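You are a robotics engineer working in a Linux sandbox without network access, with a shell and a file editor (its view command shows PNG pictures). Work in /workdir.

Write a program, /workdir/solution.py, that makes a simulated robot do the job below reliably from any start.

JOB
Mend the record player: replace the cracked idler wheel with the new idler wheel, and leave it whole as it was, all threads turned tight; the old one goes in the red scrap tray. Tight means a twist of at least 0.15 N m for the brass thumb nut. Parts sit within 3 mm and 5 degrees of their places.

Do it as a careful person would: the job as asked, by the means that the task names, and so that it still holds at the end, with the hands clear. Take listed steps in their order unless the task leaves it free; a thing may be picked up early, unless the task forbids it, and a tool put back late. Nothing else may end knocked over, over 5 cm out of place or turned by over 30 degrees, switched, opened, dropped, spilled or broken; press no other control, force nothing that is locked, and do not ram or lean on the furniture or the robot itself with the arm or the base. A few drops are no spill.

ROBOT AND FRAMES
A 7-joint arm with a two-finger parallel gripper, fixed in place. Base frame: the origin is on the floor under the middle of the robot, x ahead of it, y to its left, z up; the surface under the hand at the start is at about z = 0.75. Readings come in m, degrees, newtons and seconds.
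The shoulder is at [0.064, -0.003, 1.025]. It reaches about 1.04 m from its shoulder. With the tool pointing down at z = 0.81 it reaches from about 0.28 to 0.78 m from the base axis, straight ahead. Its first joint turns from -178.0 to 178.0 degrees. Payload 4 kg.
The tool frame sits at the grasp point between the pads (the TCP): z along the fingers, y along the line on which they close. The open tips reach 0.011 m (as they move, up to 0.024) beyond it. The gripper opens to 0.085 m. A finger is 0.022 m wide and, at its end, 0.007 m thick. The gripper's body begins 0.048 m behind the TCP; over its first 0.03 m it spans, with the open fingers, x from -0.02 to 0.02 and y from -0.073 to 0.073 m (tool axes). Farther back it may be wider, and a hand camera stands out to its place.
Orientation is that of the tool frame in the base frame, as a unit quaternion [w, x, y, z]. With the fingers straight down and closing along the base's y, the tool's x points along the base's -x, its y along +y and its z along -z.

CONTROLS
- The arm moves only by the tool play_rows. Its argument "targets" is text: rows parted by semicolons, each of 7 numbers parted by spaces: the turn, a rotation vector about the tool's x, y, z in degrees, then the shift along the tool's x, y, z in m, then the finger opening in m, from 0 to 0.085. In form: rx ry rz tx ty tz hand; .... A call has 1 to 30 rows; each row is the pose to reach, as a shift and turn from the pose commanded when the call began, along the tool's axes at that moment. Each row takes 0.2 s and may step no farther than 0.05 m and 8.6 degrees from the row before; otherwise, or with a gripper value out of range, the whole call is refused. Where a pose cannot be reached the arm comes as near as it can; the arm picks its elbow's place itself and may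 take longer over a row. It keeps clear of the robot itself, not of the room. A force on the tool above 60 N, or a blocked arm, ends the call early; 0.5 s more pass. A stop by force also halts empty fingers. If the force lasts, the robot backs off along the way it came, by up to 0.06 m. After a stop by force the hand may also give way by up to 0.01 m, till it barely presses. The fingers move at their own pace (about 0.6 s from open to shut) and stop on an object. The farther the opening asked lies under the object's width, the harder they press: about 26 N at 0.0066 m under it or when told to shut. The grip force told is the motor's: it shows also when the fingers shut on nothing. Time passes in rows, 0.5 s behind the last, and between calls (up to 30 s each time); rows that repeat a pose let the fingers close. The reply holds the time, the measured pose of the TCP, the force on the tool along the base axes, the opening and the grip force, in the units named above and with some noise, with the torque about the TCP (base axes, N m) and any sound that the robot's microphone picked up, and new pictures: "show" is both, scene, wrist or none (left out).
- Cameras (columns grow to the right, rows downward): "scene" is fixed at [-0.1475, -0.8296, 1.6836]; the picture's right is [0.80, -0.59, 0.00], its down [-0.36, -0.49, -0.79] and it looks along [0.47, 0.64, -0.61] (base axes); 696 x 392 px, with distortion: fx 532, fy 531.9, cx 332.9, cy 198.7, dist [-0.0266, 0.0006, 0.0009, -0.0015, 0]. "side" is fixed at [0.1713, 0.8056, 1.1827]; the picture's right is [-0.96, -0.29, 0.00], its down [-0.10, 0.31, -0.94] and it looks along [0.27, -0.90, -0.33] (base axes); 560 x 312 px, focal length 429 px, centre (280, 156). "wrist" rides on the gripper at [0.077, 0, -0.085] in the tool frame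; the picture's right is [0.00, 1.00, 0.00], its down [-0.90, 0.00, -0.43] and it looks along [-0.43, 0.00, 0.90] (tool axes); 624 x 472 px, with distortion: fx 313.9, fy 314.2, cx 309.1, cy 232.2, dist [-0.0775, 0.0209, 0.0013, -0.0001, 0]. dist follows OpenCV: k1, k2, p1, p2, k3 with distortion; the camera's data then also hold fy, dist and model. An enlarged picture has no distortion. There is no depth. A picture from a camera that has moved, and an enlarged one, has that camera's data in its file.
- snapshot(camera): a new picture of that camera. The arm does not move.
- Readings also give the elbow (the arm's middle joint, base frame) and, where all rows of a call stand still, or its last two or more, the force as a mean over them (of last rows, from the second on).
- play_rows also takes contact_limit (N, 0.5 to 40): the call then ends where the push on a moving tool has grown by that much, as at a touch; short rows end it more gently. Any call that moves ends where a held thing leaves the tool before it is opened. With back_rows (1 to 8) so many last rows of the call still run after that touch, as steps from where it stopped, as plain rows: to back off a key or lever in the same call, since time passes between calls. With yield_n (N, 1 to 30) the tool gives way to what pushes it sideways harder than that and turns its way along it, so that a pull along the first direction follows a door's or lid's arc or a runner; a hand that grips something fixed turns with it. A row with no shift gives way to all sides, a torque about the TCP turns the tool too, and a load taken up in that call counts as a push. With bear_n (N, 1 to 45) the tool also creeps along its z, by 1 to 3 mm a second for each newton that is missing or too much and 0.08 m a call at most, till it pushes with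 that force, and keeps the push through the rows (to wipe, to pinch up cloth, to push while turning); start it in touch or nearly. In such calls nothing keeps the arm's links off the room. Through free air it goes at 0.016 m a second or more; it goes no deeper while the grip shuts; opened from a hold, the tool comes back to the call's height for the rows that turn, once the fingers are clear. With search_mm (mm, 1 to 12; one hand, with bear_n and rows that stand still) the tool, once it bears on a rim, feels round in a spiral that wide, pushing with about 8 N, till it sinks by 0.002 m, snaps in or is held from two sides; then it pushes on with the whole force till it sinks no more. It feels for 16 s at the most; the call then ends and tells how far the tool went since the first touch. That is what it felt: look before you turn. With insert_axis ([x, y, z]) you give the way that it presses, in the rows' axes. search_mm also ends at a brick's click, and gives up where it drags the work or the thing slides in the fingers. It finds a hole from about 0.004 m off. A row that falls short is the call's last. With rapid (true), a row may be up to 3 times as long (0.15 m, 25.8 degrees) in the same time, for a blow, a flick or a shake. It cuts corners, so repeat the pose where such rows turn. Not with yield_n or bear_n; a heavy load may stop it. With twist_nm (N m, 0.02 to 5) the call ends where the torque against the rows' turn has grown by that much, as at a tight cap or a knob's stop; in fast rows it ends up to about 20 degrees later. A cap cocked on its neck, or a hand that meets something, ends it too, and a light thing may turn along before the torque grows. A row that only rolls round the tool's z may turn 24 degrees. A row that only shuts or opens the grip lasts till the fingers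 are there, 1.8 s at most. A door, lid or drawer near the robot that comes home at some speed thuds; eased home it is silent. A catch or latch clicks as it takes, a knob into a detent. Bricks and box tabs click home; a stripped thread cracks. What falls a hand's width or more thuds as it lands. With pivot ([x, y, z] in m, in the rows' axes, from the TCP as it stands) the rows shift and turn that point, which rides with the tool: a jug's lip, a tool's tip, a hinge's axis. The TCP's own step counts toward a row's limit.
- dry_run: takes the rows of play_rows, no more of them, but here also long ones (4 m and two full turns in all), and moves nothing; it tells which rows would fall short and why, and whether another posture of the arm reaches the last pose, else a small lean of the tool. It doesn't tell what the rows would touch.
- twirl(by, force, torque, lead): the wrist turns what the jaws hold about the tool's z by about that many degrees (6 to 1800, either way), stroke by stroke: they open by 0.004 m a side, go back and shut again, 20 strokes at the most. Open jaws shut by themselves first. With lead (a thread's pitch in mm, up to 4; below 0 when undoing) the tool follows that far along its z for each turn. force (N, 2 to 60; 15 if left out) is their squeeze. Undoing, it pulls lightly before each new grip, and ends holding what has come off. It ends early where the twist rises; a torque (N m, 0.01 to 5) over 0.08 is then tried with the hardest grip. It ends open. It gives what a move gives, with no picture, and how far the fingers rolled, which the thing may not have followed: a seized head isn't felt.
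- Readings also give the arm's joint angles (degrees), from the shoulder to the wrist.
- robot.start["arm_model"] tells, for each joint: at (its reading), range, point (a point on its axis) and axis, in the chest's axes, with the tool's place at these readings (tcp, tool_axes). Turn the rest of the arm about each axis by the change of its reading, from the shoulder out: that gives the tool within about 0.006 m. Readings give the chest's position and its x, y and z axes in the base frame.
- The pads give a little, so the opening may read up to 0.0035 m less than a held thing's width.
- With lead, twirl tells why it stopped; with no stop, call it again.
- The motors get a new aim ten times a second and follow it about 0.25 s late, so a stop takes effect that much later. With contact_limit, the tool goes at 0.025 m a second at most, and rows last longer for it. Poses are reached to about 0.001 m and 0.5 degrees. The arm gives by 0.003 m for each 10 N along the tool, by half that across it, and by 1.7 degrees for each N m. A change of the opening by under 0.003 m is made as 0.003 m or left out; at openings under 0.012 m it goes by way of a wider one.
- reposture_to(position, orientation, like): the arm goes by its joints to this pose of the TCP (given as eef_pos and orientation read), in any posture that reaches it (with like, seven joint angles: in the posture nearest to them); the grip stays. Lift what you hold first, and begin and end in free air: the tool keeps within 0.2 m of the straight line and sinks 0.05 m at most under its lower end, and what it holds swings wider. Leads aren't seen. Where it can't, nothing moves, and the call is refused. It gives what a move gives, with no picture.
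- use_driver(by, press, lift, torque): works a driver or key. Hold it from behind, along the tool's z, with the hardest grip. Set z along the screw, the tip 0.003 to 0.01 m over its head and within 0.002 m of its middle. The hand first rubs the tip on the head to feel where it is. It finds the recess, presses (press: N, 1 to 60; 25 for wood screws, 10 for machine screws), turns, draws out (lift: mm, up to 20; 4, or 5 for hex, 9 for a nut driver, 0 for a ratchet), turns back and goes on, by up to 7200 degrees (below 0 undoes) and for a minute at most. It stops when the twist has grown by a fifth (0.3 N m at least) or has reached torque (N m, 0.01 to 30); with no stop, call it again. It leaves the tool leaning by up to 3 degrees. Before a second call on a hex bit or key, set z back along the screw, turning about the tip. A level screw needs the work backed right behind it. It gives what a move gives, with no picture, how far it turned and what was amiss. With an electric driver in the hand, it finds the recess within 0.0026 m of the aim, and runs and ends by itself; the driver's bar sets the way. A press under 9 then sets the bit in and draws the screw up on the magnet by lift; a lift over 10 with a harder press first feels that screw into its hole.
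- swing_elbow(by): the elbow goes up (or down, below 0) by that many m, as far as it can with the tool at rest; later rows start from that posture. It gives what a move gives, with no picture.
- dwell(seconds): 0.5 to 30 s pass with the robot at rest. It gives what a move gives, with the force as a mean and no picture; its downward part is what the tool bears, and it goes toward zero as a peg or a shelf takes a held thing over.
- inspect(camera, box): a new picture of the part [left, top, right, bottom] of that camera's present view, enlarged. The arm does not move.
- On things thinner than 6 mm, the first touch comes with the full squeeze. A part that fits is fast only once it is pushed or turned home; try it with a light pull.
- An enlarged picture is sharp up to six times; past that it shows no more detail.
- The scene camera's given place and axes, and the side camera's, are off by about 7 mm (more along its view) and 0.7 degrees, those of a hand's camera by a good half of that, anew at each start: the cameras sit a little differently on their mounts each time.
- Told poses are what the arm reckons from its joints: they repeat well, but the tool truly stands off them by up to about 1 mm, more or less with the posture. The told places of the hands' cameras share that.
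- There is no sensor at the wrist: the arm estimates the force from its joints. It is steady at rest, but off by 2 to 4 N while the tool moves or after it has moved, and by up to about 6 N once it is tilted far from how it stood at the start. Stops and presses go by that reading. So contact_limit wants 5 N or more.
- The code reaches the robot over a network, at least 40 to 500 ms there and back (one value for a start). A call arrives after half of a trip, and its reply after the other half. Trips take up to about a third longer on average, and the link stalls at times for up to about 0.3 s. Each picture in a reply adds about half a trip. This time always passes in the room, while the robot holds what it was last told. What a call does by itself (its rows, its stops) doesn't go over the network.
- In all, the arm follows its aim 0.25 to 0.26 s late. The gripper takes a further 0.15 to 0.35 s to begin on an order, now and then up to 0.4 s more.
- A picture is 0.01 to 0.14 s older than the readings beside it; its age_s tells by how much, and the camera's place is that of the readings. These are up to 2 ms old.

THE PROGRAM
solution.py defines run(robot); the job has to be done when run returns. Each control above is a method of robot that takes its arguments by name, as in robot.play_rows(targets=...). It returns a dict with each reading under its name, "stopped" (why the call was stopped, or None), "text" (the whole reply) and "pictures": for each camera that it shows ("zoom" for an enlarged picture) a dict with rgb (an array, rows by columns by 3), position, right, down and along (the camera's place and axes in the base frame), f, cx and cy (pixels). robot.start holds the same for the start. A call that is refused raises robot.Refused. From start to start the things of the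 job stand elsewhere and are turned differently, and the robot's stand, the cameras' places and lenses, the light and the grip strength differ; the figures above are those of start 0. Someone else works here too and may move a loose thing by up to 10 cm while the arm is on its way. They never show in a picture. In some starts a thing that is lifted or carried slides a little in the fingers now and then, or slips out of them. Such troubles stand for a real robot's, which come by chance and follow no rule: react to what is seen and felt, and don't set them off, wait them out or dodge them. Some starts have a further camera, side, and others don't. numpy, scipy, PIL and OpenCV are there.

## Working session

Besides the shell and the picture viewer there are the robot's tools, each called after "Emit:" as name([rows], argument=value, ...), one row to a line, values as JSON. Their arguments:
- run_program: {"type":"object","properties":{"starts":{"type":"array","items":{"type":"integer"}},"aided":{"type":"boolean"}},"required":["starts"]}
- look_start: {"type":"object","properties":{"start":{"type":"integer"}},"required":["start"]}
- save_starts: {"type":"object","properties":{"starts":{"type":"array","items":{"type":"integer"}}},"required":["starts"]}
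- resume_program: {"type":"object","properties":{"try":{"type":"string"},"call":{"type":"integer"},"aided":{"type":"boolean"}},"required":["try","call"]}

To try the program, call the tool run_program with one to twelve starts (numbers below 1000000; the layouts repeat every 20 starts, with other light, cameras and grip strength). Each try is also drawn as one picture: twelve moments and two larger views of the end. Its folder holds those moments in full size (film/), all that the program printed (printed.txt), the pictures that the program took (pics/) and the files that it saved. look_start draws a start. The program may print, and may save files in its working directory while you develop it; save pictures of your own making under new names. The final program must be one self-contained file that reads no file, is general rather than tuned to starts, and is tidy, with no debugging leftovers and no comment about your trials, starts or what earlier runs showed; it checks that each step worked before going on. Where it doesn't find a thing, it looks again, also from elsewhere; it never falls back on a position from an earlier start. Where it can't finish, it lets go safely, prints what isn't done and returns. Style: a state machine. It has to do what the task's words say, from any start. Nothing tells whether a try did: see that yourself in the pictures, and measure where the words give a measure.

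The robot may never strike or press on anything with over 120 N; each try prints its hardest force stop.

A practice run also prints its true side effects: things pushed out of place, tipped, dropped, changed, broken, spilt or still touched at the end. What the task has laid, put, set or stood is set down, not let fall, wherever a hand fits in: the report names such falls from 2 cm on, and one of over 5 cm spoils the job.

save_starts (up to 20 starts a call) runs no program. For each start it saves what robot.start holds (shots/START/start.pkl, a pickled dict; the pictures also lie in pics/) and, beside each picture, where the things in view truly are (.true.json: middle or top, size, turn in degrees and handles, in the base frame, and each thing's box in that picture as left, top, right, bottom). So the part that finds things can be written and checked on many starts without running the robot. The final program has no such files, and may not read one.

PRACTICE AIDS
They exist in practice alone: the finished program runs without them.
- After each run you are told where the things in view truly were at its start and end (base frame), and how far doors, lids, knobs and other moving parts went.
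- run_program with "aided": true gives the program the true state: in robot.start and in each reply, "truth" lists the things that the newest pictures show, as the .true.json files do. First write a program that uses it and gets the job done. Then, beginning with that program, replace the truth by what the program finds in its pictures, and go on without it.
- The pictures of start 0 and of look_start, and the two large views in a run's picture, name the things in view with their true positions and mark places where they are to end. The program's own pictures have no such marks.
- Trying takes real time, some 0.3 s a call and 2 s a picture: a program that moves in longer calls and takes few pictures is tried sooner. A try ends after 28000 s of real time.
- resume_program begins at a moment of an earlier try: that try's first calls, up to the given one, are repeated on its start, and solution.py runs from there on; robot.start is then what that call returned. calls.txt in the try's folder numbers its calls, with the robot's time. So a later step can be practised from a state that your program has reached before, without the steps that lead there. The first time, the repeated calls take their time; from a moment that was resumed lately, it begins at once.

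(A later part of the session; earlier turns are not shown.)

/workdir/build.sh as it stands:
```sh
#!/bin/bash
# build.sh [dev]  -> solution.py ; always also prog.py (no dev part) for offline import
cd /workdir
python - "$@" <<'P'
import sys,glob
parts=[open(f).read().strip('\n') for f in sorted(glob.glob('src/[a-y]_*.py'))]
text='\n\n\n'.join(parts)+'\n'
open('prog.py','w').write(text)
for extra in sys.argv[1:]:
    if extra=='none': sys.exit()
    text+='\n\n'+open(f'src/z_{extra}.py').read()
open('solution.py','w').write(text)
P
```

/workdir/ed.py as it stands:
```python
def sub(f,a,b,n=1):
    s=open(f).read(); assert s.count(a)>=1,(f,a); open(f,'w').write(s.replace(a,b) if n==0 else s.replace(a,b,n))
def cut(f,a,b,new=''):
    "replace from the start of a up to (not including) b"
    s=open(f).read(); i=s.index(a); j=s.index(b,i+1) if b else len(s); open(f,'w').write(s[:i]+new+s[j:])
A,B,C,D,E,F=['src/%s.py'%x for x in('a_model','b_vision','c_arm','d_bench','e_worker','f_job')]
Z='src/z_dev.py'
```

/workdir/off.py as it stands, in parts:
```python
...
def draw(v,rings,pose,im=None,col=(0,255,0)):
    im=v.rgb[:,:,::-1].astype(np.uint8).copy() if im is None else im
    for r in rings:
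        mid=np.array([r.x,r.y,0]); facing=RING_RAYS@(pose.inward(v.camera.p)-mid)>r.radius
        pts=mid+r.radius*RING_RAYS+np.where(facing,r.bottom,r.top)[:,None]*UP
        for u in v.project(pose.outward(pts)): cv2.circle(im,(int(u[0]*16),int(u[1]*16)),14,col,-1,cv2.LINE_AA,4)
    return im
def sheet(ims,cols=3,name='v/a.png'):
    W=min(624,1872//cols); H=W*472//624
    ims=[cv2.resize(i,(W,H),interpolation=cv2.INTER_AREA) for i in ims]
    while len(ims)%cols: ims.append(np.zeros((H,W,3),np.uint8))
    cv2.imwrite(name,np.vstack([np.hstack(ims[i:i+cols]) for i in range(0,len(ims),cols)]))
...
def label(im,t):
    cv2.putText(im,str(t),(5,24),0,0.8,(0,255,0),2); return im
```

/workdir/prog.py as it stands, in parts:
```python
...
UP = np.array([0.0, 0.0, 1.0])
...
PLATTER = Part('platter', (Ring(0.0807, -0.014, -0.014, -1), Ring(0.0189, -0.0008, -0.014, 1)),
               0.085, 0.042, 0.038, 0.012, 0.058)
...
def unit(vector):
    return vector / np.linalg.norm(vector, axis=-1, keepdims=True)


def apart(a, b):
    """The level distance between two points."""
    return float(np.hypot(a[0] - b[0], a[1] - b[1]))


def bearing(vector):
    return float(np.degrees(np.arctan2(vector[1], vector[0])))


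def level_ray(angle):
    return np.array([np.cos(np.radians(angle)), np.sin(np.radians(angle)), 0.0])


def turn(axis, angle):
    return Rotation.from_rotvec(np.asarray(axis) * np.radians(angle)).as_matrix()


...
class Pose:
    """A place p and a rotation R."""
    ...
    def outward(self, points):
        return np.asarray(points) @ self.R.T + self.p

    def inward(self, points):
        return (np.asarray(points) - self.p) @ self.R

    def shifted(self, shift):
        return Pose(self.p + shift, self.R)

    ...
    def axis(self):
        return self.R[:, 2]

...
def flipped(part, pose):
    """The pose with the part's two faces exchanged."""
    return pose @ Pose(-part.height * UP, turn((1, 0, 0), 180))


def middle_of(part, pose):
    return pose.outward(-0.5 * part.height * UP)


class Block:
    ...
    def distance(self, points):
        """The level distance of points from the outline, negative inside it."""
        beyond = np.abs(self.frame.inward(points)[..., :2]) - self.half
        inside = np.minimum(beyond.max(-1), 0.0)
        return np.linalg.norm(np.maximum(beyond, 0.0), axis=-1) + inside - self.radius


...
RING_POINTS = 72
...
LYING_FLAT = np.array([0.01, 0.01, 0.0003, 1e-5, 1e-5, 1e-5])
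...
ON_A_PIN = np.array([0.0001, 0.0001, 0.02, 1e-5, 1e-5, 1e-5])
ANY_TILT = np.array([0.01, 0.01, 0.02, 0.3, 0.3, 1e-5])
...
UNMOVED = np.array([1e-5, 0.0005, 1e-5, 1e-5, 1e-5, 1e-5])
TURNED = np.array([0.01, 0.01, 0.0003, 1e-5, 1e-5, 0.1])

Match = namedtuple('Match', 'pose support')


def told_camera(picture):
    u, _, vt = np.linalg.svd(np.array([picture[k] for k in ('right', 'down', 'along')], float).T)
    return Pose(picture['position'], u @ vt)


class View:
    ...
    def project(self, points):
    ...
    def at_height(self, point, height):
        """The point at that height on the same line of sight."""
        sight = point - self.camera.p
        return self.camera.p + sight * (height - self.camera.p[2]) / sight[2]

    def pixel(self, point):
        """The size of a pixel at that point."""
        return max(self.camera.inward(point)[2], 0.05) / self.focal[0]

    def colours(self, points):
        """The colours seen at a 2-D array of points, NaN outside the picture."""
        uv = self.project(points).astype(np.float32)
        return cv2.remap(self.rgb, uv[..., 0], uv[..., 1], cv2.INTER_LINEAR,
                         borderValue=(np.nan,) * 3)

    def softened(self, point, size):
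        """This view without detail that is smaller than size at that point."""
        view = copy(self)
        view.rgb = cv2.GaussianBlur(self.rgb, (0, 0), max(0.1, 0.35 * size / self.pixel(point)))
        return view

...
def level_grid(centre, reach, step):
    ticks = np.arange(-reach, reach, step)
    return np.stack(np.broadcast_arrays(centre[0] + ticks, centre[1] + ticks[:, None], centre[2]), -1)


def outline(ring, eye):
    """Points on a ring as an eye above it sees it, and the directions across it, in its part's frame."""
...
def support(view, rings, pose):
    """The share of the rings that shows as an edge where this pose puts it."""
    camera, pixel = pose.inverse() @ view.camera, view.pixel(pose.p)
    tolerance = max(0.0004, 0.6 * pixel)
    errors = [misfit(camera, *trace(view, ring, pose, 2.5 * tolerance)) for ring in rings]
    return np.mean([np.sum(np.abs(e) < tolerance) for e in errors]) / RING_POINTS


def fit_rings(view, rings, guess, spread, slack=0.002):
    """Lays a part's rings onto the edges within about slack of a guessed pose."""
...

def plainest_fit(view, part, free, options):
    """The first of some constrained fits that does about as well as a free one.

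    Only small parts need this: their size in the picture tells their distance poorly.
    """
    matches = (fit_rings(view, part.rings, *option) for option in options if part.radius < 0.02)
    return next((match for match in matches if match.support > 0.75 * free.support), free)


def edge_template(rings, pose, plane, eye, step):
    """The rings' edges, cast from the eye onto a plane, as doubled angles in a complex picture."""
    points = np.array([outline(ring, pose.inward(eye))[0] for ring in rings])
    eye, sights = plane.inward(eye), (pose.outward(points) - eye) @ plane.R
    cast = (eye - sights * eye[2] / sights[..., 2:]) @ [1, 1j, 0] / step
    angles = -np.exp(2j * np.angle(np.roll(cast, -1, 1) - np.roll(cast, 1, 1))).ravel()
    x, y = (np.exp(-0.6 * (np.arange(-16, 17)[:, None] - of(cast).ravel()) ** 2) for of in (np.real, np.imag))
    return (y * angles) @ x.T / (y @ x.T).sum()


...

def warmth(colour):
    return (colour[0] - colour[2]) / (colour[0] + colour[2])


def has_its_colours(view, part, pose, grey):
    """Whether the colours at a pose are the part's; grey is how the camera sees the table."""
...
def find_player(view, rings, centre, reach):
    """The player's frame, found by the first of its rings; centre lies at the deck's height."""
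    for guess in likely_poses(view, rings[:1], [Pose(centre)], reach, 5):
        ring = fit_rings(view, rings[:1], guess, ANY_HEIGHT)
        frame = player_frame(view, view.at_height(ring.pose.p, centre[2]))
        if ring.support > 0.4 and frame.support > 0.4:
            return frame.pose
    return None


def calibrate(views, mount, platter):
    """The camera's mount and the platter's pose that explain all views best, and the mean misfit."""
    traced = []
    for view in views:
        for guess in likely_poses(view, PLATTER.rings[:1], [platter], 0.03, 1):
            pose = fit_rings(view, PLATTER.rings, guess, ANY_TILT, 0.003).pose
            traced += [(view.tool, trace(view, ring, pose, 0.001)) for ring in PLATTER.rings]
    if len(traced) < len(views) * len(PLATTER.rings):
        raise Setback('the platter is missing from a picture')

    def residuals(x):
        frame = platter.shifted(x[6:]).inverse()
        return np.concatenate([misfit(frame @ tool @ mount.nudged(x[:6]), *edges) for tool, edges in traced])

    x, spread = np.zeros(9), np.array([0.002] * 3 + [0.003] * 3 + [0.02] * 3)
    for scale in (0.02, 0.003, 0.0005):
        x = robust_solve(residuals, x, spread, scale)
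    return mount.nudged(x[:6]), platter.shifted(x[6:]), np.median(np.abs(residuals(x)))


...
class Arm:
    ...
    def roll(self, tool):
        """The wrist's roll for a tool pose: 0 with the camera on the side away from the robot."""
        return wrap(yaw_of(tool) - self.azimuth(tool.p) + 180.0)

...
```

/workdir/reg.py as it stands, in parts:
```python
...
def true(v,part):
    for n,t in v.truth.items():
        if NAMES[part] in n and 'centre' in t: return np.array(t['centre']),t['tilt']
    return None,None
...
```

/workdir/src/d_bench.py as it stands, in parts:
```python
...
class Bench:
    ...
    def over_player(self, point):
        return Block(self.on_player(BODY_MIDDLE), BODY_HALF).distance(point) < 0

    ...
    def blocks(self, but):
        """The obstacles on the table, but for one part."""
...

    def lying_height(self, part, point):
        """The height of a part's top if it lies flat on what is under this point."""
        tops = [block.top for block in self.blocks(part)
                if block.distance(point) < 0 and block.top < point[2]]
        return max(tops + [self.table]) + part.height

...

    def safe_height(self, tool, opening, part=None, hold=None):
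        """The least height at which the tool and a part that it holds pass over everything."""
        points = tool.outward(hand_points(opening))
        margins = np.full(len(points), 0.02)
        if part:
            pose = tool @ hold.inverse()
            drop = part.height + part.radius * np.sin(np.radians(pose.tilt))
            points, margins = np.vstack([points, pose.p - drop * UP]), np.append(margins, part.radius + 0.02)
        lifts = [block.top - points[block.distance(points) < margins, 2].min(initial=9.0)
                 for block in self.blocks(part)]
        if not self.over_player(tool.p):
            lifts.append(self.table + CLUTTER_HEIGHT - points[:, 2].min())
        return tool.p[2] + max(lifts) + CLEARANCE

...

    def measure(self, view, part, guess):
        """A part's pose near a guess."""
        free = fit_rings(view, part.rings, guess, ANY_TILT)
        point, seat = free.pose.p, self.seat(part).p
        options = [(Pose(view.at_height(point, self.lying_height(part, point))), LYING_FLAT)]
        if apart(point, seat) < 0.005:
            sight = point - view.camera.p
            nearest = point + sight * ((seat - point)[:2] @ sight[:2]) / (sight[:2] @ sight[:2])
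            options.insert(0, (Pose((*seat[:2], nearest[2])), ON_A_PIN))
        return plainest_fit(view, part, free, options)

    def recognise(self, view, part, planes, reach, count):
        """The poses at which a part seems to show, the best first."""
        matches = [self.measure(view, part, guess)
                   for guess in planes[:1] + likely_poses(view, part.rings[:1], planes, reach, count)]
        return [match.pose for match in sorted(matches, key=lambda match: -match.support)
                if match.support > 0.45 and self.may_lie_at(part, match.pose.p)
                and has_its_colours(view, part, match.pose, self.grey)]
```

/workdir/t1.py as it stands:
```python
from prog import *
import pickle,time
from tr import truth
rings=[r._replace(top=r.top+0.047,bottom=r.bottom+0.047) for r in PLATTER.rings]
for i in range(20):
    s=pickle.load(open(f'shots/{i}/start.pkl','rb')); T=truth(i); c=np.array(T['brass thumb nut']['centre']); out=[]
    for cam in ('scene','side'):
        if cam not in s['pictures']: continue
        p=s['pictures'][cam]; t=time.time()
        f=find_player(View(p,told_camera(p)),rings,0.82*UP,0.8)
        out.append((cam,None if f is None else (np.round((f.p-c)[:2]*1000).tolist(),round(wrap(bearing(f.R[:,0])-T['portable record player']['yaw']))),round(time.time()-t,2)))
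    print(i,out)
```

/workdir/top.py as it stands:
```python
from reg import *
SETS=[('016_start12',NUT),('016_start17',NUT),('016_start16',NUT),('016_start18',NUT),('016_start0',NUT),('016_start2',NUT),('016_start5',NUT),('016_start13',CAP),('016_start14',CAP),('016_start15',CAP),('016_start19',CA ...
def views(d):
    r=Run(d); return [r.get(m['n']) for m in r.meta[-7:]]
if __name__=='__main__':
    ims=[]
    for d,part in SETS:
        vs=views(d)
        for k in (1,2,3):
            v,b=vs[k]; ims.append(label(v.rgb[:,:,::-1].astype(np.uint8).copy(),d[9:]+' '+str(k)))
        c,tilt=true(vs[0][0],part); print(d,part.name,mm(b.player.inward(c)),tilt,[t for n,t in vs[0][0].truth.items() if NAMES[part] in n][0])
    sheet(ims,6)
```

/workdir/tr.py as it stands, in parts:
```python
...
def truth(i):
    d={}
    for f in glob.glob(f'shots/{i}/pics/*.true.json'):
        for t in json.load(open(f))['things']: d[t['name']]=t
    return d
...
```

View /workdir/start0/pics/000_scene.png

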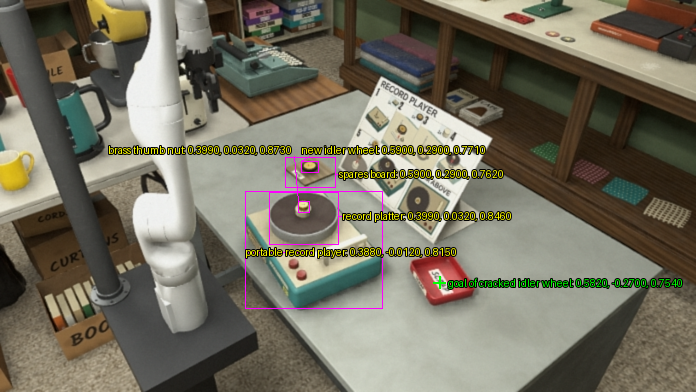

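```bash
cd /workdir; cp -r src src_v2; cat > p1.py <<'E'
from ed import *
sub(B,"""TURNED = np.array([0.01, 0.01, 0.0003, 1e-5, 1e-5, 0.1])
""","""TURNED = np.array([0.01, 0.01, 0.0003, 1e-5, 1e-5, 0.1])
ON_ITS_SIDE = np.array([0.0003, 0.01, 0.01, 0.3, 0.03, 1e-5])

# The ways in which a part is looked for.
UPRIGHT = [np.eye(3)]
TILTED = [turn(level_ray(way), angle) for angle in (18, 34) for way in range(0, 360, 45)]
TOPPLED = TILTED + [turn(level_ray(way), angle) for angle, ways in ((52, 360), (71, 360), (90, 180))
                    for way in range(0, ways, 24)]
""")
cut(B,"def plainest_fit","def edge_template",'''def plainest_fit(view, rings, free, options):
    """The first of some constrained fits that does about as well as a free one.

    Only small parts need this: their size in the picture tells their distance poorly.
    """
    matches = (fit_rings(view, rings, *option) for option in options if rings[0].radius < 0.015)
    return next((match for match in matches if match.support > 0.75 * free.support), free)


def shows_underside(view, part, pose):
    """Whether the face at this pose has the wide bore of the part's underside."""
    if not part.underside:
        return False
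    return support(view, part.underside[2:], pose) > max(0.45, support(view, part.rings[2:], pose))


''')
sub(B,"return np.mean([np.sum(np.abs(e) < tolerance) for e in errors]) / RING_POINTS","return sum(np.sum(np.abs(e) < tolerance) for e in errors) / (RING_POINTS * max(len(rings), 1))")
cut(B,"def edge_template","def warmth",'''def edge_template(rings, pose, centre, eye, step):
    """The rings' edges, cast from the eye to the level of a centre, as a picture of doubled angles."""
    sights = pose.outward(np.array([outline(ring, pose.inward(eye))[0] for ring in rings])) - eye
    cast = (eye - centre + sights * (centre[2] - eye[2]) / sights[..., 2:]) @ [1, 1j, 0] / step
    angles = -np.exp(2j * np.angle(np.roll(cast, -1, 1) - np.roll(cast, 1, 1))).ravel()
    x, y = (np.exp(-0.6 * (np.arange(-16, 17)[:, None] - of(cast).ravel()) ** 2) for of in (np.real, np.imag))
    return (y * angles) @ x.T / (y @ x.T).sum()


def likely_poses(view, rings, centres, reach, count, turns=UPRIGHT):
    """The likeliest poses of some rings, turned in one of these ways, within level reach of the centres."""
    step, anchor = rings[0].radius / 10, 0.5 * (rings[-1].top + rings[-1].bottom) * UP
    half = reach / np.ceil(reach / (60 * step))
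    tiles = np.concatenate([level_grid(centre + anchor + (half, half, 0), reach, 2 * half).reshape(-1, 3)
                            for centre in centres])
    found, view = [], view.softened(centres[0], step)
    for tile in tiles:
        grid = level_grid(tile, half + 16 * step, step)
        plan = view.colours(grid)
        seen = cv2.erode(np.isfinite(plan[..., 0]).astype(np.uint8), np.ones((7, 7)))
        plan = cv2.GaussianBlur(np.nan_to_num(plan), (0, 0), 0.7)
        grain = ((np.gradient(plan, axis=1) + 1j * np.gradient(plan, axis=0)) ** 2).sum(2)
        grain *= seen / (np.abs(grain) + 40.0)
        for R in turns if seen.any() else ():
            pose = Pose(tile - R @ anchor, R)
            template = edge_template(rings, pose, tile, view.camera.p, step)
            score = sum(cv2.filter2D(np.float32(of(grain)), -1, np.float32(of(template)),
                                     borderType=cv2.BORDER_CONSTANT) for of in (np.real, np.imag))
            peaks = (score >= cv2.dilate(score, np.ones((7, 7)))) & (score > 0.15)
            found += [(s, p, pose.shifted(p - tile)) for s, p in zip(score[peaks], grid[peaks])]
    best = []
    for _, point, pose in sorted(found, key=lambda entry: -entry[0]):
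        spot = view.project(point)
        if sum(apart(spot, other) * view.pixel(point) < rings[0].radius for other, _ in best) < 3:
            best.append((spot, pose))
        if len(best) == count:
            break
    return [pose for _, pose in best]


''')
sub(B,"likely_poses(view, rings[:1], [Pose(centre)], reach, 5)","likely_poses(view, rings[:1], [np.array(centre)], reach, 6)")
sub(B,"likely_poses(view, PLATTER.rings[:1], [platter], 0.03, 1)","likely_poses(view, PLATTER.rings[:1], [platter.p], 0.03, 1)")
cut(D,"    def lying_height","    def safe_height",'''    def ground(self, part, point):
        """The height of what a part would lie on under this point."""
        return max([self.table] + [block.top for block in self.blocks(part)
                                   if block.distance(point) < 0 and block.top < point[2]])

    def may_lie_at(self, part, pose):
        middle = middle_of(part, pose)
        floor = self.player.p[2] if self.over_player(middle) else self.table
        inside = any(block.distance(middle) < -0.004 and block.top > middle[2] + 0.002
                     for block in self.blocks(part) if part.underside and self.is_open(part))
        return -0.006 < middle[2] - 0.5 * part.height - floor < 0.075

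''')
cut(D,"    def measure",None,'''    def measure(self, view, part, guess):
        """A part's pose near a guess."""
        if middle_of(part, guess) @ guess.axis > view.camera.p @ guess.axis:
            guess = flipped(part, guess)
        free = fit_rings(view, part.rings[:2], guess, ANY_TILT)
        inverted = shows_underside(view, part, free.pose)
        rings = part.underside if inverted else part.rings
        free = fit_rings(view, rings, free.pose, ANY_TILT, 0.001)
        point, seat = free.pose.p, self.seat(part).p
        ground = self.ground(part, middle_of(part, free.pose))
        options = [(Pose(view.at_height(point, ground + part.height)), LYING_FLAT)]
        if free.pose.tilt > 60:
            lying = turn(UP, bearing(free.pose.axis)) @ turn((0, 1, 0), 90)
            options = [(Pose(view.at_height(point, ground + part.radius), lying), ON_ITS_SIDE)]
        elif apart(point, seat) < 0.005:
            sight = point - view.camera.p
            nearest = point + sight * ((seat - point)[:2] @ sight[:2]) / (sight[:2] @ sight[:2])
            options.insert(0, (Pose((*seat[:2], nearest[2])), ON_A_PIN))
        pose, support = plainest_fit(view, rings, free, options)
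        return Match(flipped(part, pose) if inverted else pose, support)
''')
E
python p1.py; ./build.sh none; python t1.py | grep -c None
cat > q1.py <<'E'
from top import *
import time
for d,part in SETS:
    vs=views(d); c,tilt=true(vs[0][0],part); print(d,part.name,tilt)
    for k in range(1,7):
        v,b=vs[k]; t=time.time()
        if k==1: g=likely_poses(v,part.rings[:2],[np.array([*v.at_height(v.camera.p+v.camera.axis,0.8)[:2],b.table+part.height+z]) for z in (0.01,0.08,0.115)],0.17,24,TOPPLED+UPRIGHT)
        else: g=likely_poses(v,part.rings[:2],[c+[0.002,0.002,0.008]],0.01,3,TOPPLED+UPRIGHT)
        t=time.time()-t
        ms=[b.measure(v,part,x) for x in g]
        near=[np.linalg.norm(np.cross(middle_of(part,m.pose)-c,unit(c-v.camera.p)))<0.005 for m in ms]
        good=sorted([m for m,n in zip(ms,near) if n],key=lambda m:-m.support); bad=sorted([m for m,n in zip(ms,near) if not n and b.may_lie_at(part,m.pose)],key=lambda m:-m.support)
        print('  ',k,'%.1fs'%t,'rank',near.index(True) if any(near) else None,[('%.2f'%m.support,round(m.pose.tilt),round(bearing(m.pose.axis)),mm(middle_of(part,m.pose)-c),has_its_colours(v,part,m.pose,b.grey)) for m in good[:2]],'| bad',[('%.2f'%m.support,np.round(b.player.inward(m.pose.p)*1000).astype(int).tolist()) for m in bad[:2]])
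E
sed -i 's/^        inside = any(block.*$//; s/^                     for block in self.blocks(part) if part.underside and self.is_open.*$//' src/d_bench.py; ./build.sh none; python q1.py | sed 's/np.True_/T/g; s/np.False_/F/g'
```

```text
1
016_start12 thumb nut 180
   1 4.4s rank 0 [('0.88', 180, -163, [-0.1, 0.5, -1.0], T), ('0.75', 161, -140, [-4.8, -2.5, -12.0], T)] | bad [('0.74', [-78, 101, 13]), ('0.71', [-44, -142, -50])]
   2 0.1s rank 0 [('0.92', 180, 155, [-0.2, 0.5, -1.1], T), ('0.81', 161, -142, [-5.5, -2.8, -13.3], T)] | bad []
   3 0.1s rank 0 [('0.90', 180, -34, [0.0, 0.8, -1.1], T), ('0.90', 180, -34, [0.0, 0.8, -1.1], T)] | bad []
   4 0.1s rank 0 [('0.94', 180, 146, [-0.2, 0.7, -1.1], T), ('0.94', 180, 146, [-0.2, 0.7, -1.1], T)] | bad []
   5 0.1s rank 0 [('0.85', 180, 140, [-0.4, 0.7, -1.1], T), ('0.74', 7, -54, [-0.4, 0.5, -1.0], T)] | bad []
   6 0.1s rank 0 [('0.66', 180, -53, [0.1, 0.6, -1.0], T), ('0.65', 180, -53, [0.1, 0.6, -1.0], T)] | bad []
016_start17 thumb nut 180
   1 3.5s rank 6 [('0.81', 166, -175, [-5.3, -0.7, -12.0], T), ('0.81', 165, -176, [-5.3, -0.6, -11.9], T)] | bad [('0.76', [147, -8, 13]), ('0.76', [175, -7, 46])]
   2 0.1s rank 0 [('0.93', 180, 32, [-0.9, -0.5, -0.6], T), ('0.93', 180, 32, [-0.9, -0.5, -0.6], T)] | bad []
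   3 0.1s rank 0 [('0.95', 180, -95, [-0.4, -0.4, -0.6], T), ('0.95', 180, -95, [-0.4, -0.4, -0.6], T)] | bad []
   4 0.1s rank 0 [('0.95', 180, -28, [-0.3, 0.0, -0.6], T), ('0.95', 180, -28, [-0.3, 0.0, -0.6], T)] | bad []
   5 0.1s rank 0 [('0.51', 0, -62, [-0.4, -0.3, -0.5], T), ('0.51', 0, -68, [-0.5, -0.4, -0.5], T)] | bad []
   6 0.1s rank 0 [('0.63', 0, 115, [-0.5, -0.2, -0.5], T), ('0.61', 0, 106, [-0.5, -0.1, -0.5], T)] | bad []
016_start16 thumb nut 90
   1 3.3s rank 14 [('0.72', 87, 151, [0.2, 0.8, -0.9], T)] | bad [('0.70', [-46, -142, -49]), ('0.70', [-40, -96, 20])]
   2 0.1s rank 0 [('0.59', 91, -26, [1.1, 1.5, -0.5], T), ('0.29', 0, 21, [-2.2, -0.8, -7.6], T)] | bad [('0.48', [15, 16, 60])]
   3 0.1s rank 0 [('0.44', 91, -32, [0.3, 0.3, -0.6], T), ('0.38', 91, -31, [-2.0, -2.1, -0.5], T)] | bad []
   4 0.1s rank 0 [('0.40', 0, 128, [5.5, -21.4, -40.6], T), ('0.35', 0, 81, [2.1, -2.9, -7.6], T)] | bad [('0.63', [48, 14, 33])]
   5 0.1s rank 0 [('0.27', 0, 112, [1.1, -1.3, -7.6], T), ('0.26', 0, -69, [-1.3, -0.1, -7.6], T)] | bad []
   6 0.1s rank 1 [('0.39', 12, -177, [-2.9, 1.0, 1.1], T)] | bad [('0.31', [28, 14, 45]), ('0.23', [6, 3, 60])]
016_start18 thumb nut 90
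   1 3.4s rank None [] | bad [('0.78', [-78, 90, 54]), ('0.72', [42, -95, 24])]
   2 0.1s rank 0 [('0.62', 90, 150, [-1.2, -0.8, -0.6], T), ('0.34', 0, 33, [-2.1, -0.4, -7.6], T)] | bad [('0.49', [15, 18, 67])]
   3 0.1s rank 0 [('0.69', 78, 144, [-7.4, -2.9, -9.9], T), ('0.44', 0, 108, [-3.8, 0.3, -7.6], T)] | bad []
   4 0.1s rank 0 [('0.69', 71, -21, [4.5, -7.6, -9.4], T), ('0.49', 180, -67, [0.7, -3.3, -7.6], T)] | bad []
   5 0.1s rank 0 [('0.48', 28, -49, [-7.0, 2.6, -11.4], T), ('0.35', 0, -15, [-1.9, 2.0, -7.6], T)] | bad []
   6 0.1s rank 1 [('0.52', 9, 174, [-4.9, 2.0, 4.6], T)] | bad [('0.39', [27, 17, 45]), ('0.36', [28, 16, 45])]
016_start0 thumb nut 90
   1 4.0s rank None [] | bad [('0.80', [178, 43, 24]), ('0.80', [149, 81, 80])]
   2 0.1s rank 0 [('0.45', 93, -72, [0.8, -0.1, -0.2], T), ('0.39', 62, -61, [-3.7, 5.0, -10.7], T)] | bad [('0.69', [91, 49, 13])]
   3 0.1s rank 1 [('0.75', 90, -71, [0.6, -1.1, -0.4], T), ('0.44', 88, 104, [-0.0, -0.1, -0.7], T)] | bad [('0.66', [72, 39, 33])]
   4 0.1s rank 0 [('0.64', 72, -62, [1.8, -5.5, -3.6], T)] | bad [('0.62', [82, 23, 18]), ('0.61', [77, 31, 26])]
   5 0.1s rank 2 [('0.43', 9, -123, [1.0, -1.3, -2.5], T)] | bad [('0.36', [92, 38, 12]), ('0.33', [92, 38, 12])]
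   6 0.1s rank 0 [('0.35', 91, 114, [0.6, -1.1, -0.4], T)] | bad [('0.59', [74, 45, 22]), ('0.59', [87, 37, 17])]
016_start2 thumb nut 90
   1 3.3s rank 0 [('0.70', 93, -3, [-0.2, 0.7, -0.5], T), ('0.64', 87, 177, [-2.8, -12.1, -33.5], T)] | bad [('0.79', [5, -144, -71]), ('0.72', [153, -13, 25])]
   2 0.1s rank 0 [('0.74', 87, 177, [-0.2, 0.6, -0.5], T), ('0.74', 89, 178, [0.3, -1.4, -0.2], T)] | bad [('0.48', [11, 19, 61])]
   3 0.1s rank 0 [('0.70', 77, 170, [-5.3, -5.0, -8.9], F), ('0.61', 90, -3, [0.2, -0.1, -0.3], T)] | bad []
   4 0.1s rank 0 [('0.61', 73, 8, [6.8, -3.6, -7.6], T), ('0.43', 147, -136, [-1.1, -2.7, -4.7], F)] | bad [('0.23', [36, 9, 46])]
   5 0.1s rank 0 [('0.34', 0, 138, [-2.8, -0.4, -7.3], T), ('0.29', 0, -45, [-20.0, -0.4, -40.2], T)] | bad []
   6 0.1s rank 0 [('0.40', 2, 41, [-3.9, -0.4, 3.1], T), ('0.38', 2, 41, [-3.8, -0.4, 3.1], T)] | bad []
016_start5 thumb nut 90
   1 3.3s rank 12 [('0.67', 87, 103, [-39.3, -1.0, -103.8], T), ('0.57', 88, 106, [-15.2, -2.3, -33.3], T)] | bad [('0.75', [131, 39, 40]), ('0.73', [-76, 102, 13])]
   2 0.1s rank 0 [('0.51', 90, -75, [-12.4, -1.1, -33.4], T), ('0.36', 52, 94, [-5.6, -4.8, -18.1], T)] | bad [('0.24', [36, 6, 46])]
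   3 0.1s rank 0 [('0.65', 90, -74, [-0.2, -0.4, -0.2], T), ('0.64', 90, -74, [-0.2, -0.4, -0.2], T)] | bad []
   4 0.1s rank 0 [('0.68', 71, -67, [-3.8, -9.2, -9.9], T), ('0.41', 27, -64, [-1.4, 1.5, -3.4], T)] | bad [('0.44', [26, 16, 64])]
   5 0.1s rank 0 [('0.38', 35, -80, [-0.1, -0.2, 0.1], T), ('0.36', 0, 38, [0.2, 3.5, -7.2], T)] | bad []
   6 0.1s rank 0 [('0.43', 6, 158, [-1.1, 4.2, 3.1], T), ('0.41', 38, 136, [0.7, -1.5, -4.0], T)] | bad []
016_start13 keeper cap 87
   1 6.0s rank None [] | bad [('0.87', [189, 52, -47]), ('0.87', [190, 49, -50])]
   2 0.1s rank 1 [('0.75', 110, 15, [-3.7, -1.8, -8.5], T), ('0.43', 14, 10, [2.4, -0.1, 4.3], T)] | bad []
   3 0.1s rank 1 [('0.65', 16, -144, [-4.0, -0.1, -10.5], T)] | bad [('0.57', [62, -32, 11])]
   4 0.1s rank None [] | bad [('0.70', [63, -37, 0]), ('0.52', [43, -33, 22])]
   5 0.1s rank 0 [('0.95', 89, -74, [0.4, -0.5, -0.4], F), ('0.85', 25, 94, [-0.2, 1.0, -2.5], T)] | bad []
   6 0.1s rank 0 [('0.76', 22, -91, [0.1, 2.5, 0.5], F), ('0.75', 21, -92, [0.2, 2.4, 0.3], F)] | bad []
016_start14 keeper cap 88
   1 6.6s rank 6 [('0.40', 0, 22, [-21.6, 7.6, -72.1], T), ('0.39', 0, 13, [-21.6, 7.6, -72.1], T)] | bad [('0.84', [71, -129, 8]), ('0.82', [59, -171, -62])]
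   2 0.1s rank 0 [('0.58', 29, 81, [2.0, -3.5, 4.2], T), ('0.44', 0, -58, [0.1, -1.9, -2.1], T)] | bad []
   3 0.1s rank 0 [('0.67', 31, 64, [2.2, -3.0, 2.2], T), ('0.64', 30, 63, [1.6, -2.6, 1.0], T)] | bad []
   4 0.1s rank None [] | bad [('0.69', [57, -31, 7]), ('0.62', [46, -38, 18])]
   5 0.1s rank 0 [('0.97', 91, -72, [0.1, -1.3, -0.2], F), ('0.76', 16, 128, [0.2, -1.5, -0.1], T)] | bad []
   6 0.1s rank None [] | bad [('0.58', [47, -37, 11]), ('0.47', [45, -38, 36])]
016_start15 keeper cap 87
   1 6.0s rank 7 [('0.77', 111, 40, [-14.9, -25.9, -75.3], T), ('0.67', 69, -48, [-9.4, -17.7, -53.8], T)] | bad [('0.77', [112, -74, 45]), ('0.77', [112, -74, 45])]
   2 0.1s rank 0 [('0.73', 110, 38, [-2.1, 0.3, 0.3], T), ('0.69', 94, 133, [0.3, -0.2, -1.0], T)] | bad [('0.65', [45, -32, 23])]
   3 0.1s rank None [] | bad [('0.53', [49, -45, 24]), ('0.45', [46, -40, 22])]
   4 0.1s rank None [] | bad [('0.59', [41, -29, 40]), ('0.54', [46, -24, 23])]
   5 0.1s rank 0 [('0.69', 38, 105, [5.5, -0.9, 8.2], F), ('0.60', 33, -3, [4.1, -0.1, 8.5], F)] | bad []
   6 0.1s rank 0 [('0.60', 24, -160, [0.3, 1.0, -1.2], T), ('0.59', 27, -169, [0.9, 0.7, -1.5], F)] | bad [('0.22', [36, -55, 23])]
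016_start19 keeper cap 87
   1 6.3s rank 6 [('0.94', 86, 1, [1.1, 1.6, 5.1], F), ('0.71', 109, 87, [-13.1, -25.3, -75.5], T)] | bad [('0.75', [112, -73, 45]), ('0.74', [112, -73, 45])]
   2 0.1s rank 0 [('0.97', 86, 1, [1.3, 1.6, 5.8], F), ('0.56', 23, 40, [0.6, 2.4, 8.3], T)] | bad []
   3 0.1s rank 1 [('0.72', 88, 4, [0.4, -0.1, -0.8], F), ('0.57', 31, 46, [2.6, 4.7, 9.6], T)] | bad [('0.68', [44, -30, 23])]
   4 0.1s rank 0 [('0.64', 111, -171, [0.2, 1.6, 2.1], F), ('0.49', 0, 155, [-0.9, 1.2, -2.4], T)] | bad []
   5 0.1s rank 1 [('0.78', 88, 1, [-0.1, -0.1, -0.8], F), ('0.66', 29, 6, [10.4, -0.9, 17.7], F)] | bad [('0.52', [25, -35, 22])]
   6 0.1s rank 1 [('0.58', 0, 15, [0.2, 0.6, -2.4], T), ('0.57', 0, 27, [0.2, 0.6, -2.4], T)] | bad [('0.64', [40, -26, 23])]
```

```bash
cd /workdir; cat > p2.py <<'E'
from ed import *
cut(B,"TOPPLED = ","\nMatch =","""TOPPLED = TILTED + [turn(level_ray(way), angle) for angle, by in ((50, 24), (70, 20), (90, 12))
                    for way in range(0, 360, by)]
""")
sub(B,"        for R in turns if seen.any() else ():\n","        for R in [R for R in turns if R[:, 2] @ (view.camera.p - tile) > 0 and seen.any()]:\n")
E
python p2.py; ./build.sh none
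cat > q2.py <<'E'
from top import *
import time
ims=[]
for d,part in SETS[2:]:
    vs=views(d); c,tilt=true(vs[0][0],part); yaw=[t for n,t in vs[0][0].truth.items() if NAMES[part] in n][0]['yaw']; out=[]
    for k in range(1,7):
        v,b=vs[k]; R=turn(UP,yaw+90)@turn((0,1,0),90); P=Pose(c+R[:,2]*part.height/2-0.0005*UP,R)
        if (v.camera.p-c)@P.axis<0: P=flipped(part,P)
        m=fit_rings(v,part.rings[:2],P,ON_ITS_SIDE,0.001); m2=b.measure(v,part,P)
        g=likely_poses(v,part.rings[:2],[c+[0.002,0.002,0.008]],0.01,3,TOPPLED+UPRIGHT)
        out.append('%.2f/%.2f %s'%(m.support,m2.support,[round(np.degrees(np.arccos(abs(x.axis@P.axis)))) for x in g]))
        if k in(2,3,4,5): 
            im=draw(v,part.rings[:2],m.pose); im=draw(v,part.rings[:2],g[0],im,(0,0,255)); ims.append(label(im,d[9:]+' '+str(k)))
    print(d,' | '.join(out))
sheet(ims,6)
E
python q2.py
```

```text
016_start16 0.50/0.62 [2, 10, 40] | 0.60/0.60 [2, 10, 10] | 0.60/0.37 [2, 14, 10] | 0.58/0.59 [2, 10, 60] | 0.72/0.74 [2, 60, 74] | 0.65/0.68 [2, 10, 60]/workdir/q2.py:11: RuntimeWarning: invalid value encountered in arccos
  out.append('%.2f/%.2f %s'%(m.support,m2.support,[round(np.degrees(np.arccos(abs(x.axis@P.axis)))) for x in g]))
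Traceback (most recent call last):
  File "/workdir/q2.py", line 11, in <module>
    out.append('%.2f/%.2f %s'%(m.support,m2.support,[round(np.degrees(np.arccos(abs(x.axis@P.axis)))) for x in g]))
                                                     ~~~~~^^^^^^^^^^^^^^^^^^^^^^^^^^^^^^^^^^^^^^^^^^^
ValueError: cannot convert float NaN to integer
```

View /workdir/v/a.png

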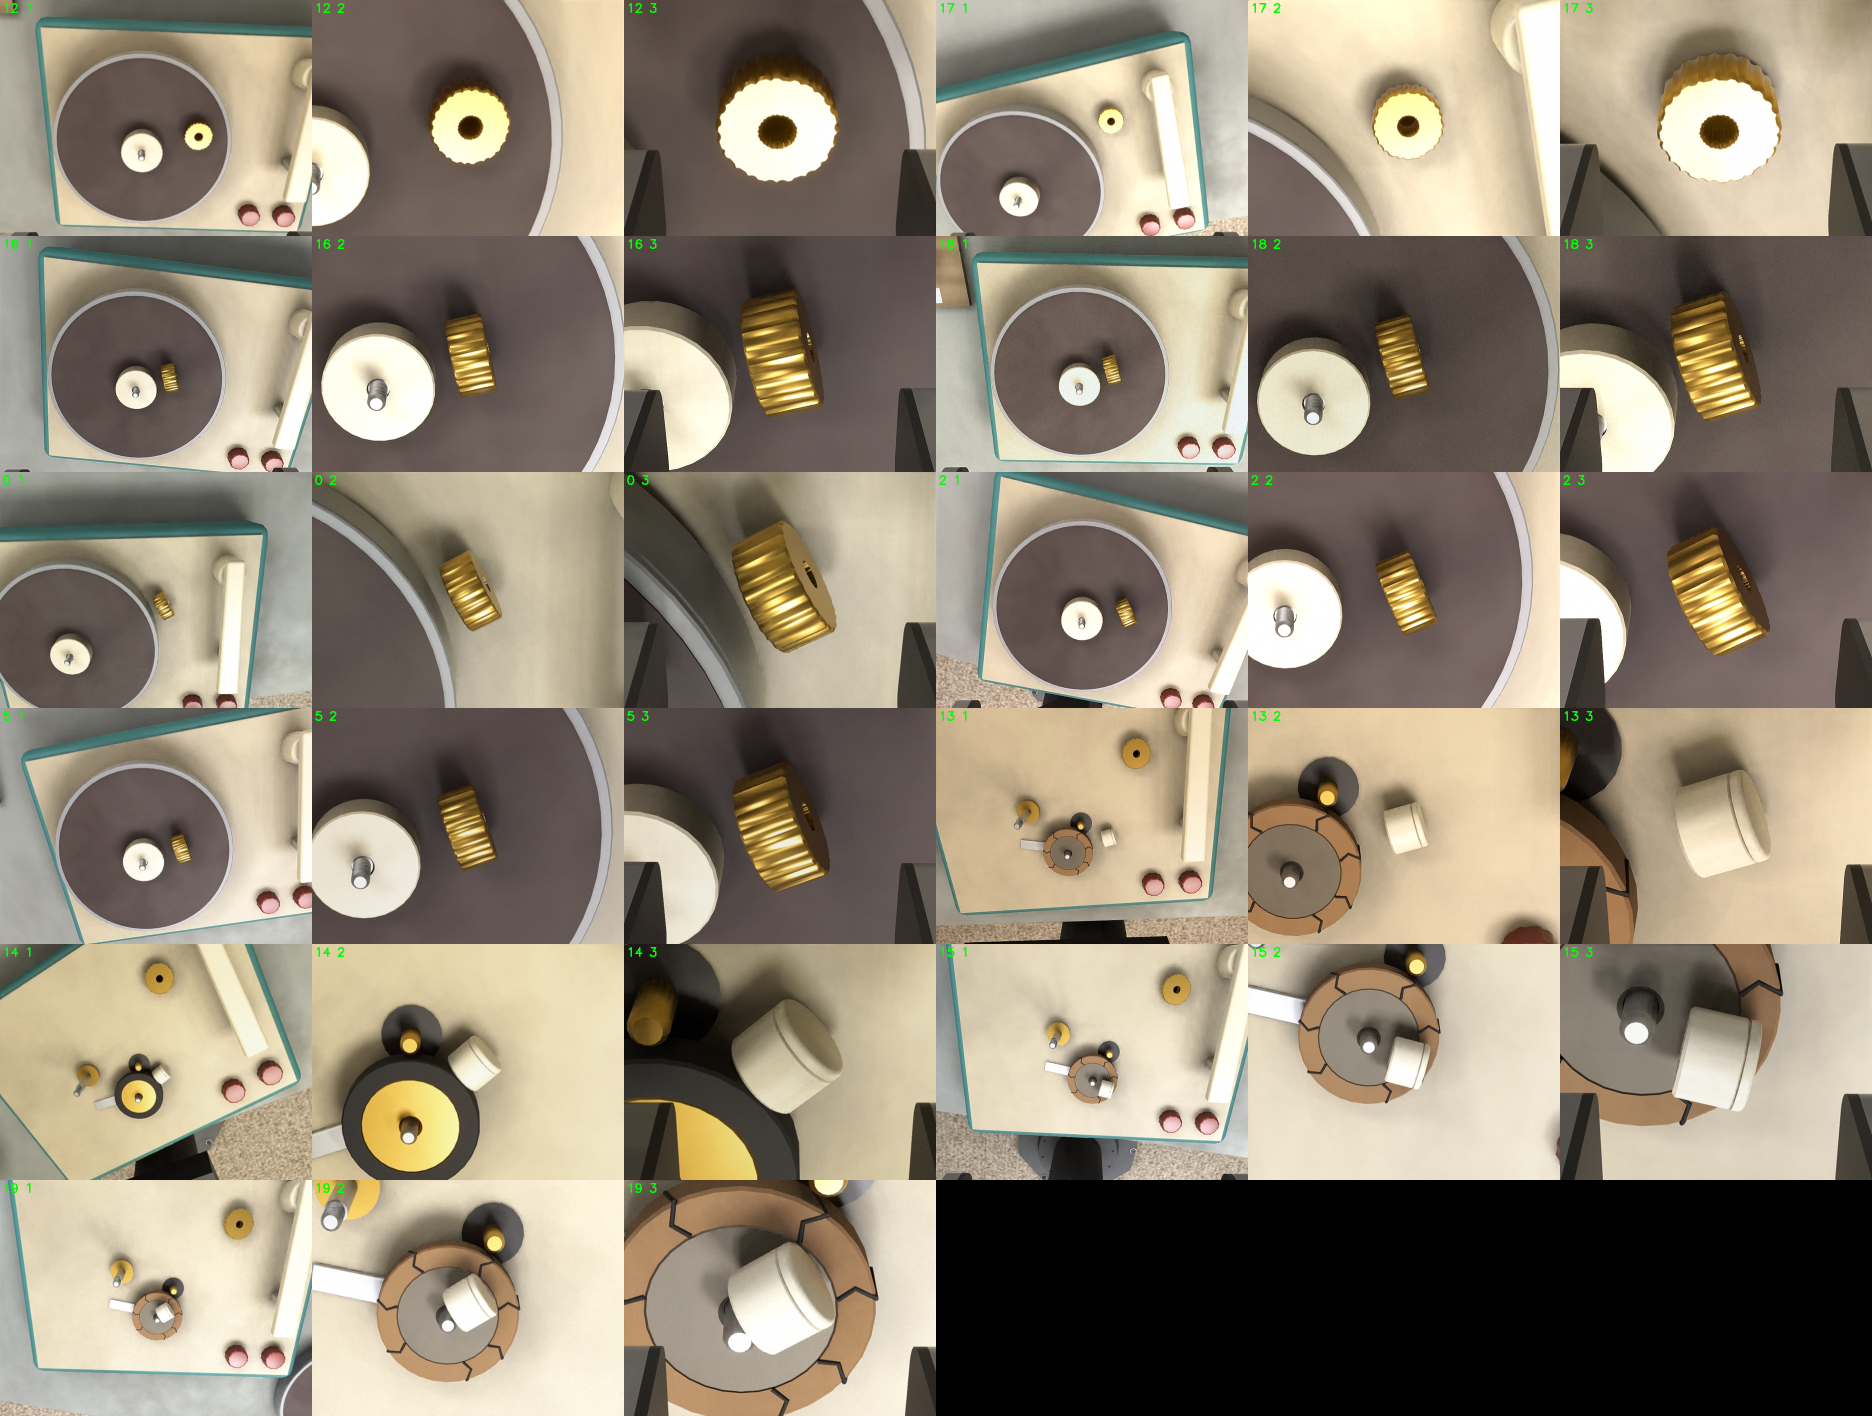

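```bash
cd /workdir; sed -i 's/abs(x.axis@P.axis)/min(1,abs(x.axis@P.axis))/' q2.py; python q2.py
```

```text
016_start16 0.50/0.62 [2, 10, 40] | 0.60/0.60 [2, 10, 10] | 0.60/0.37 [2, 14, 10] | 0.58/0.59 [2, 10, 60] | 0.72/0.74 [2, 60, 74] | 0.65/0.68 [2, 10, 60]
016_start18 0.60/0.62 [0, 12, 12] | 0.53/0.63 [0, 12, 12] | 0.72/0.64 [0, 12, 46] | 0.63/0.58 [0, 36, 20] | 0.68/0.67 [0, 73, 74] | 0.65/0.61 [0, 61, 12]
016_start0 0.56/0.53 [5, 7, 7] | 0.53/0.45 [5, 7, 5] | 0.74/0.50 [20, 7, 5] | 0.56/0.62 [5, 20, 20] | 0.68/0.77 [74, 58, 73] | 0.44/0.31 [73, 74, 40]
016_start2 0.56/0.62 [4, 8, 8] | 0.66/0.71 [4, 8, 16] | 0.68/0.61 [4, 8, 16] | 0.71/0.61 [4, 8, 23] | 0.69/0.73 [4, 56, 72] | 0.69/0.65 [4, 8, 56]
016_start5 0.62/0.72 [4, 8, 40] | 0.54/0.46 [4, 8, 40] | 0.62/0.64 [4, 8, 20] | 0.60/0.65 [4, 20, 8] | 0.69/0.73 [4, 57, 73] | 0.65/0.69 [4, 8, 57]
016_start13 0.89/0.80 [11, 78, 78] | 0.81/0.87 [11, 78, 11] | 0.92/0.64 [11, 11, 23] | 0.81/0.83 [13, 25, 20] | 0.95/0.95 [73, 20, 41] | 0.58/0.65 [1, 73, 11]
016_start14 0.58/0.81 [81, 73, 85] | 0.65/0.65 [81, 73, 85] | 0.51/0.97 [85, 81, 74] | 0.60/0.90 [9, 21, 25] | 0.97/0.97 [74, 9, 73] | 0.45/0.45 [57, 81, 9]
016_start15 0.69/0.71 [6, 6, 90] | 0.72/0.75 [6, 6, 20] | 0.82/0.93 [6, 6, 6] | 0.76/0.84 [42, 82, 63] | 0.93/0.91 [6, 78, 68] | 0.60/0.62 [68, 6, 78]
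016_start19 0.86/0.82 [7, 5, 77] | 0.72/0.72 [7, 5, 77] | 0.73/0.72 [7, 31, 19] | 0.74/0.83 [22, 67, 82] | 0.78/0.78 [77, 52, 66] | 0.64/0.64 [89, 77, 72]
```

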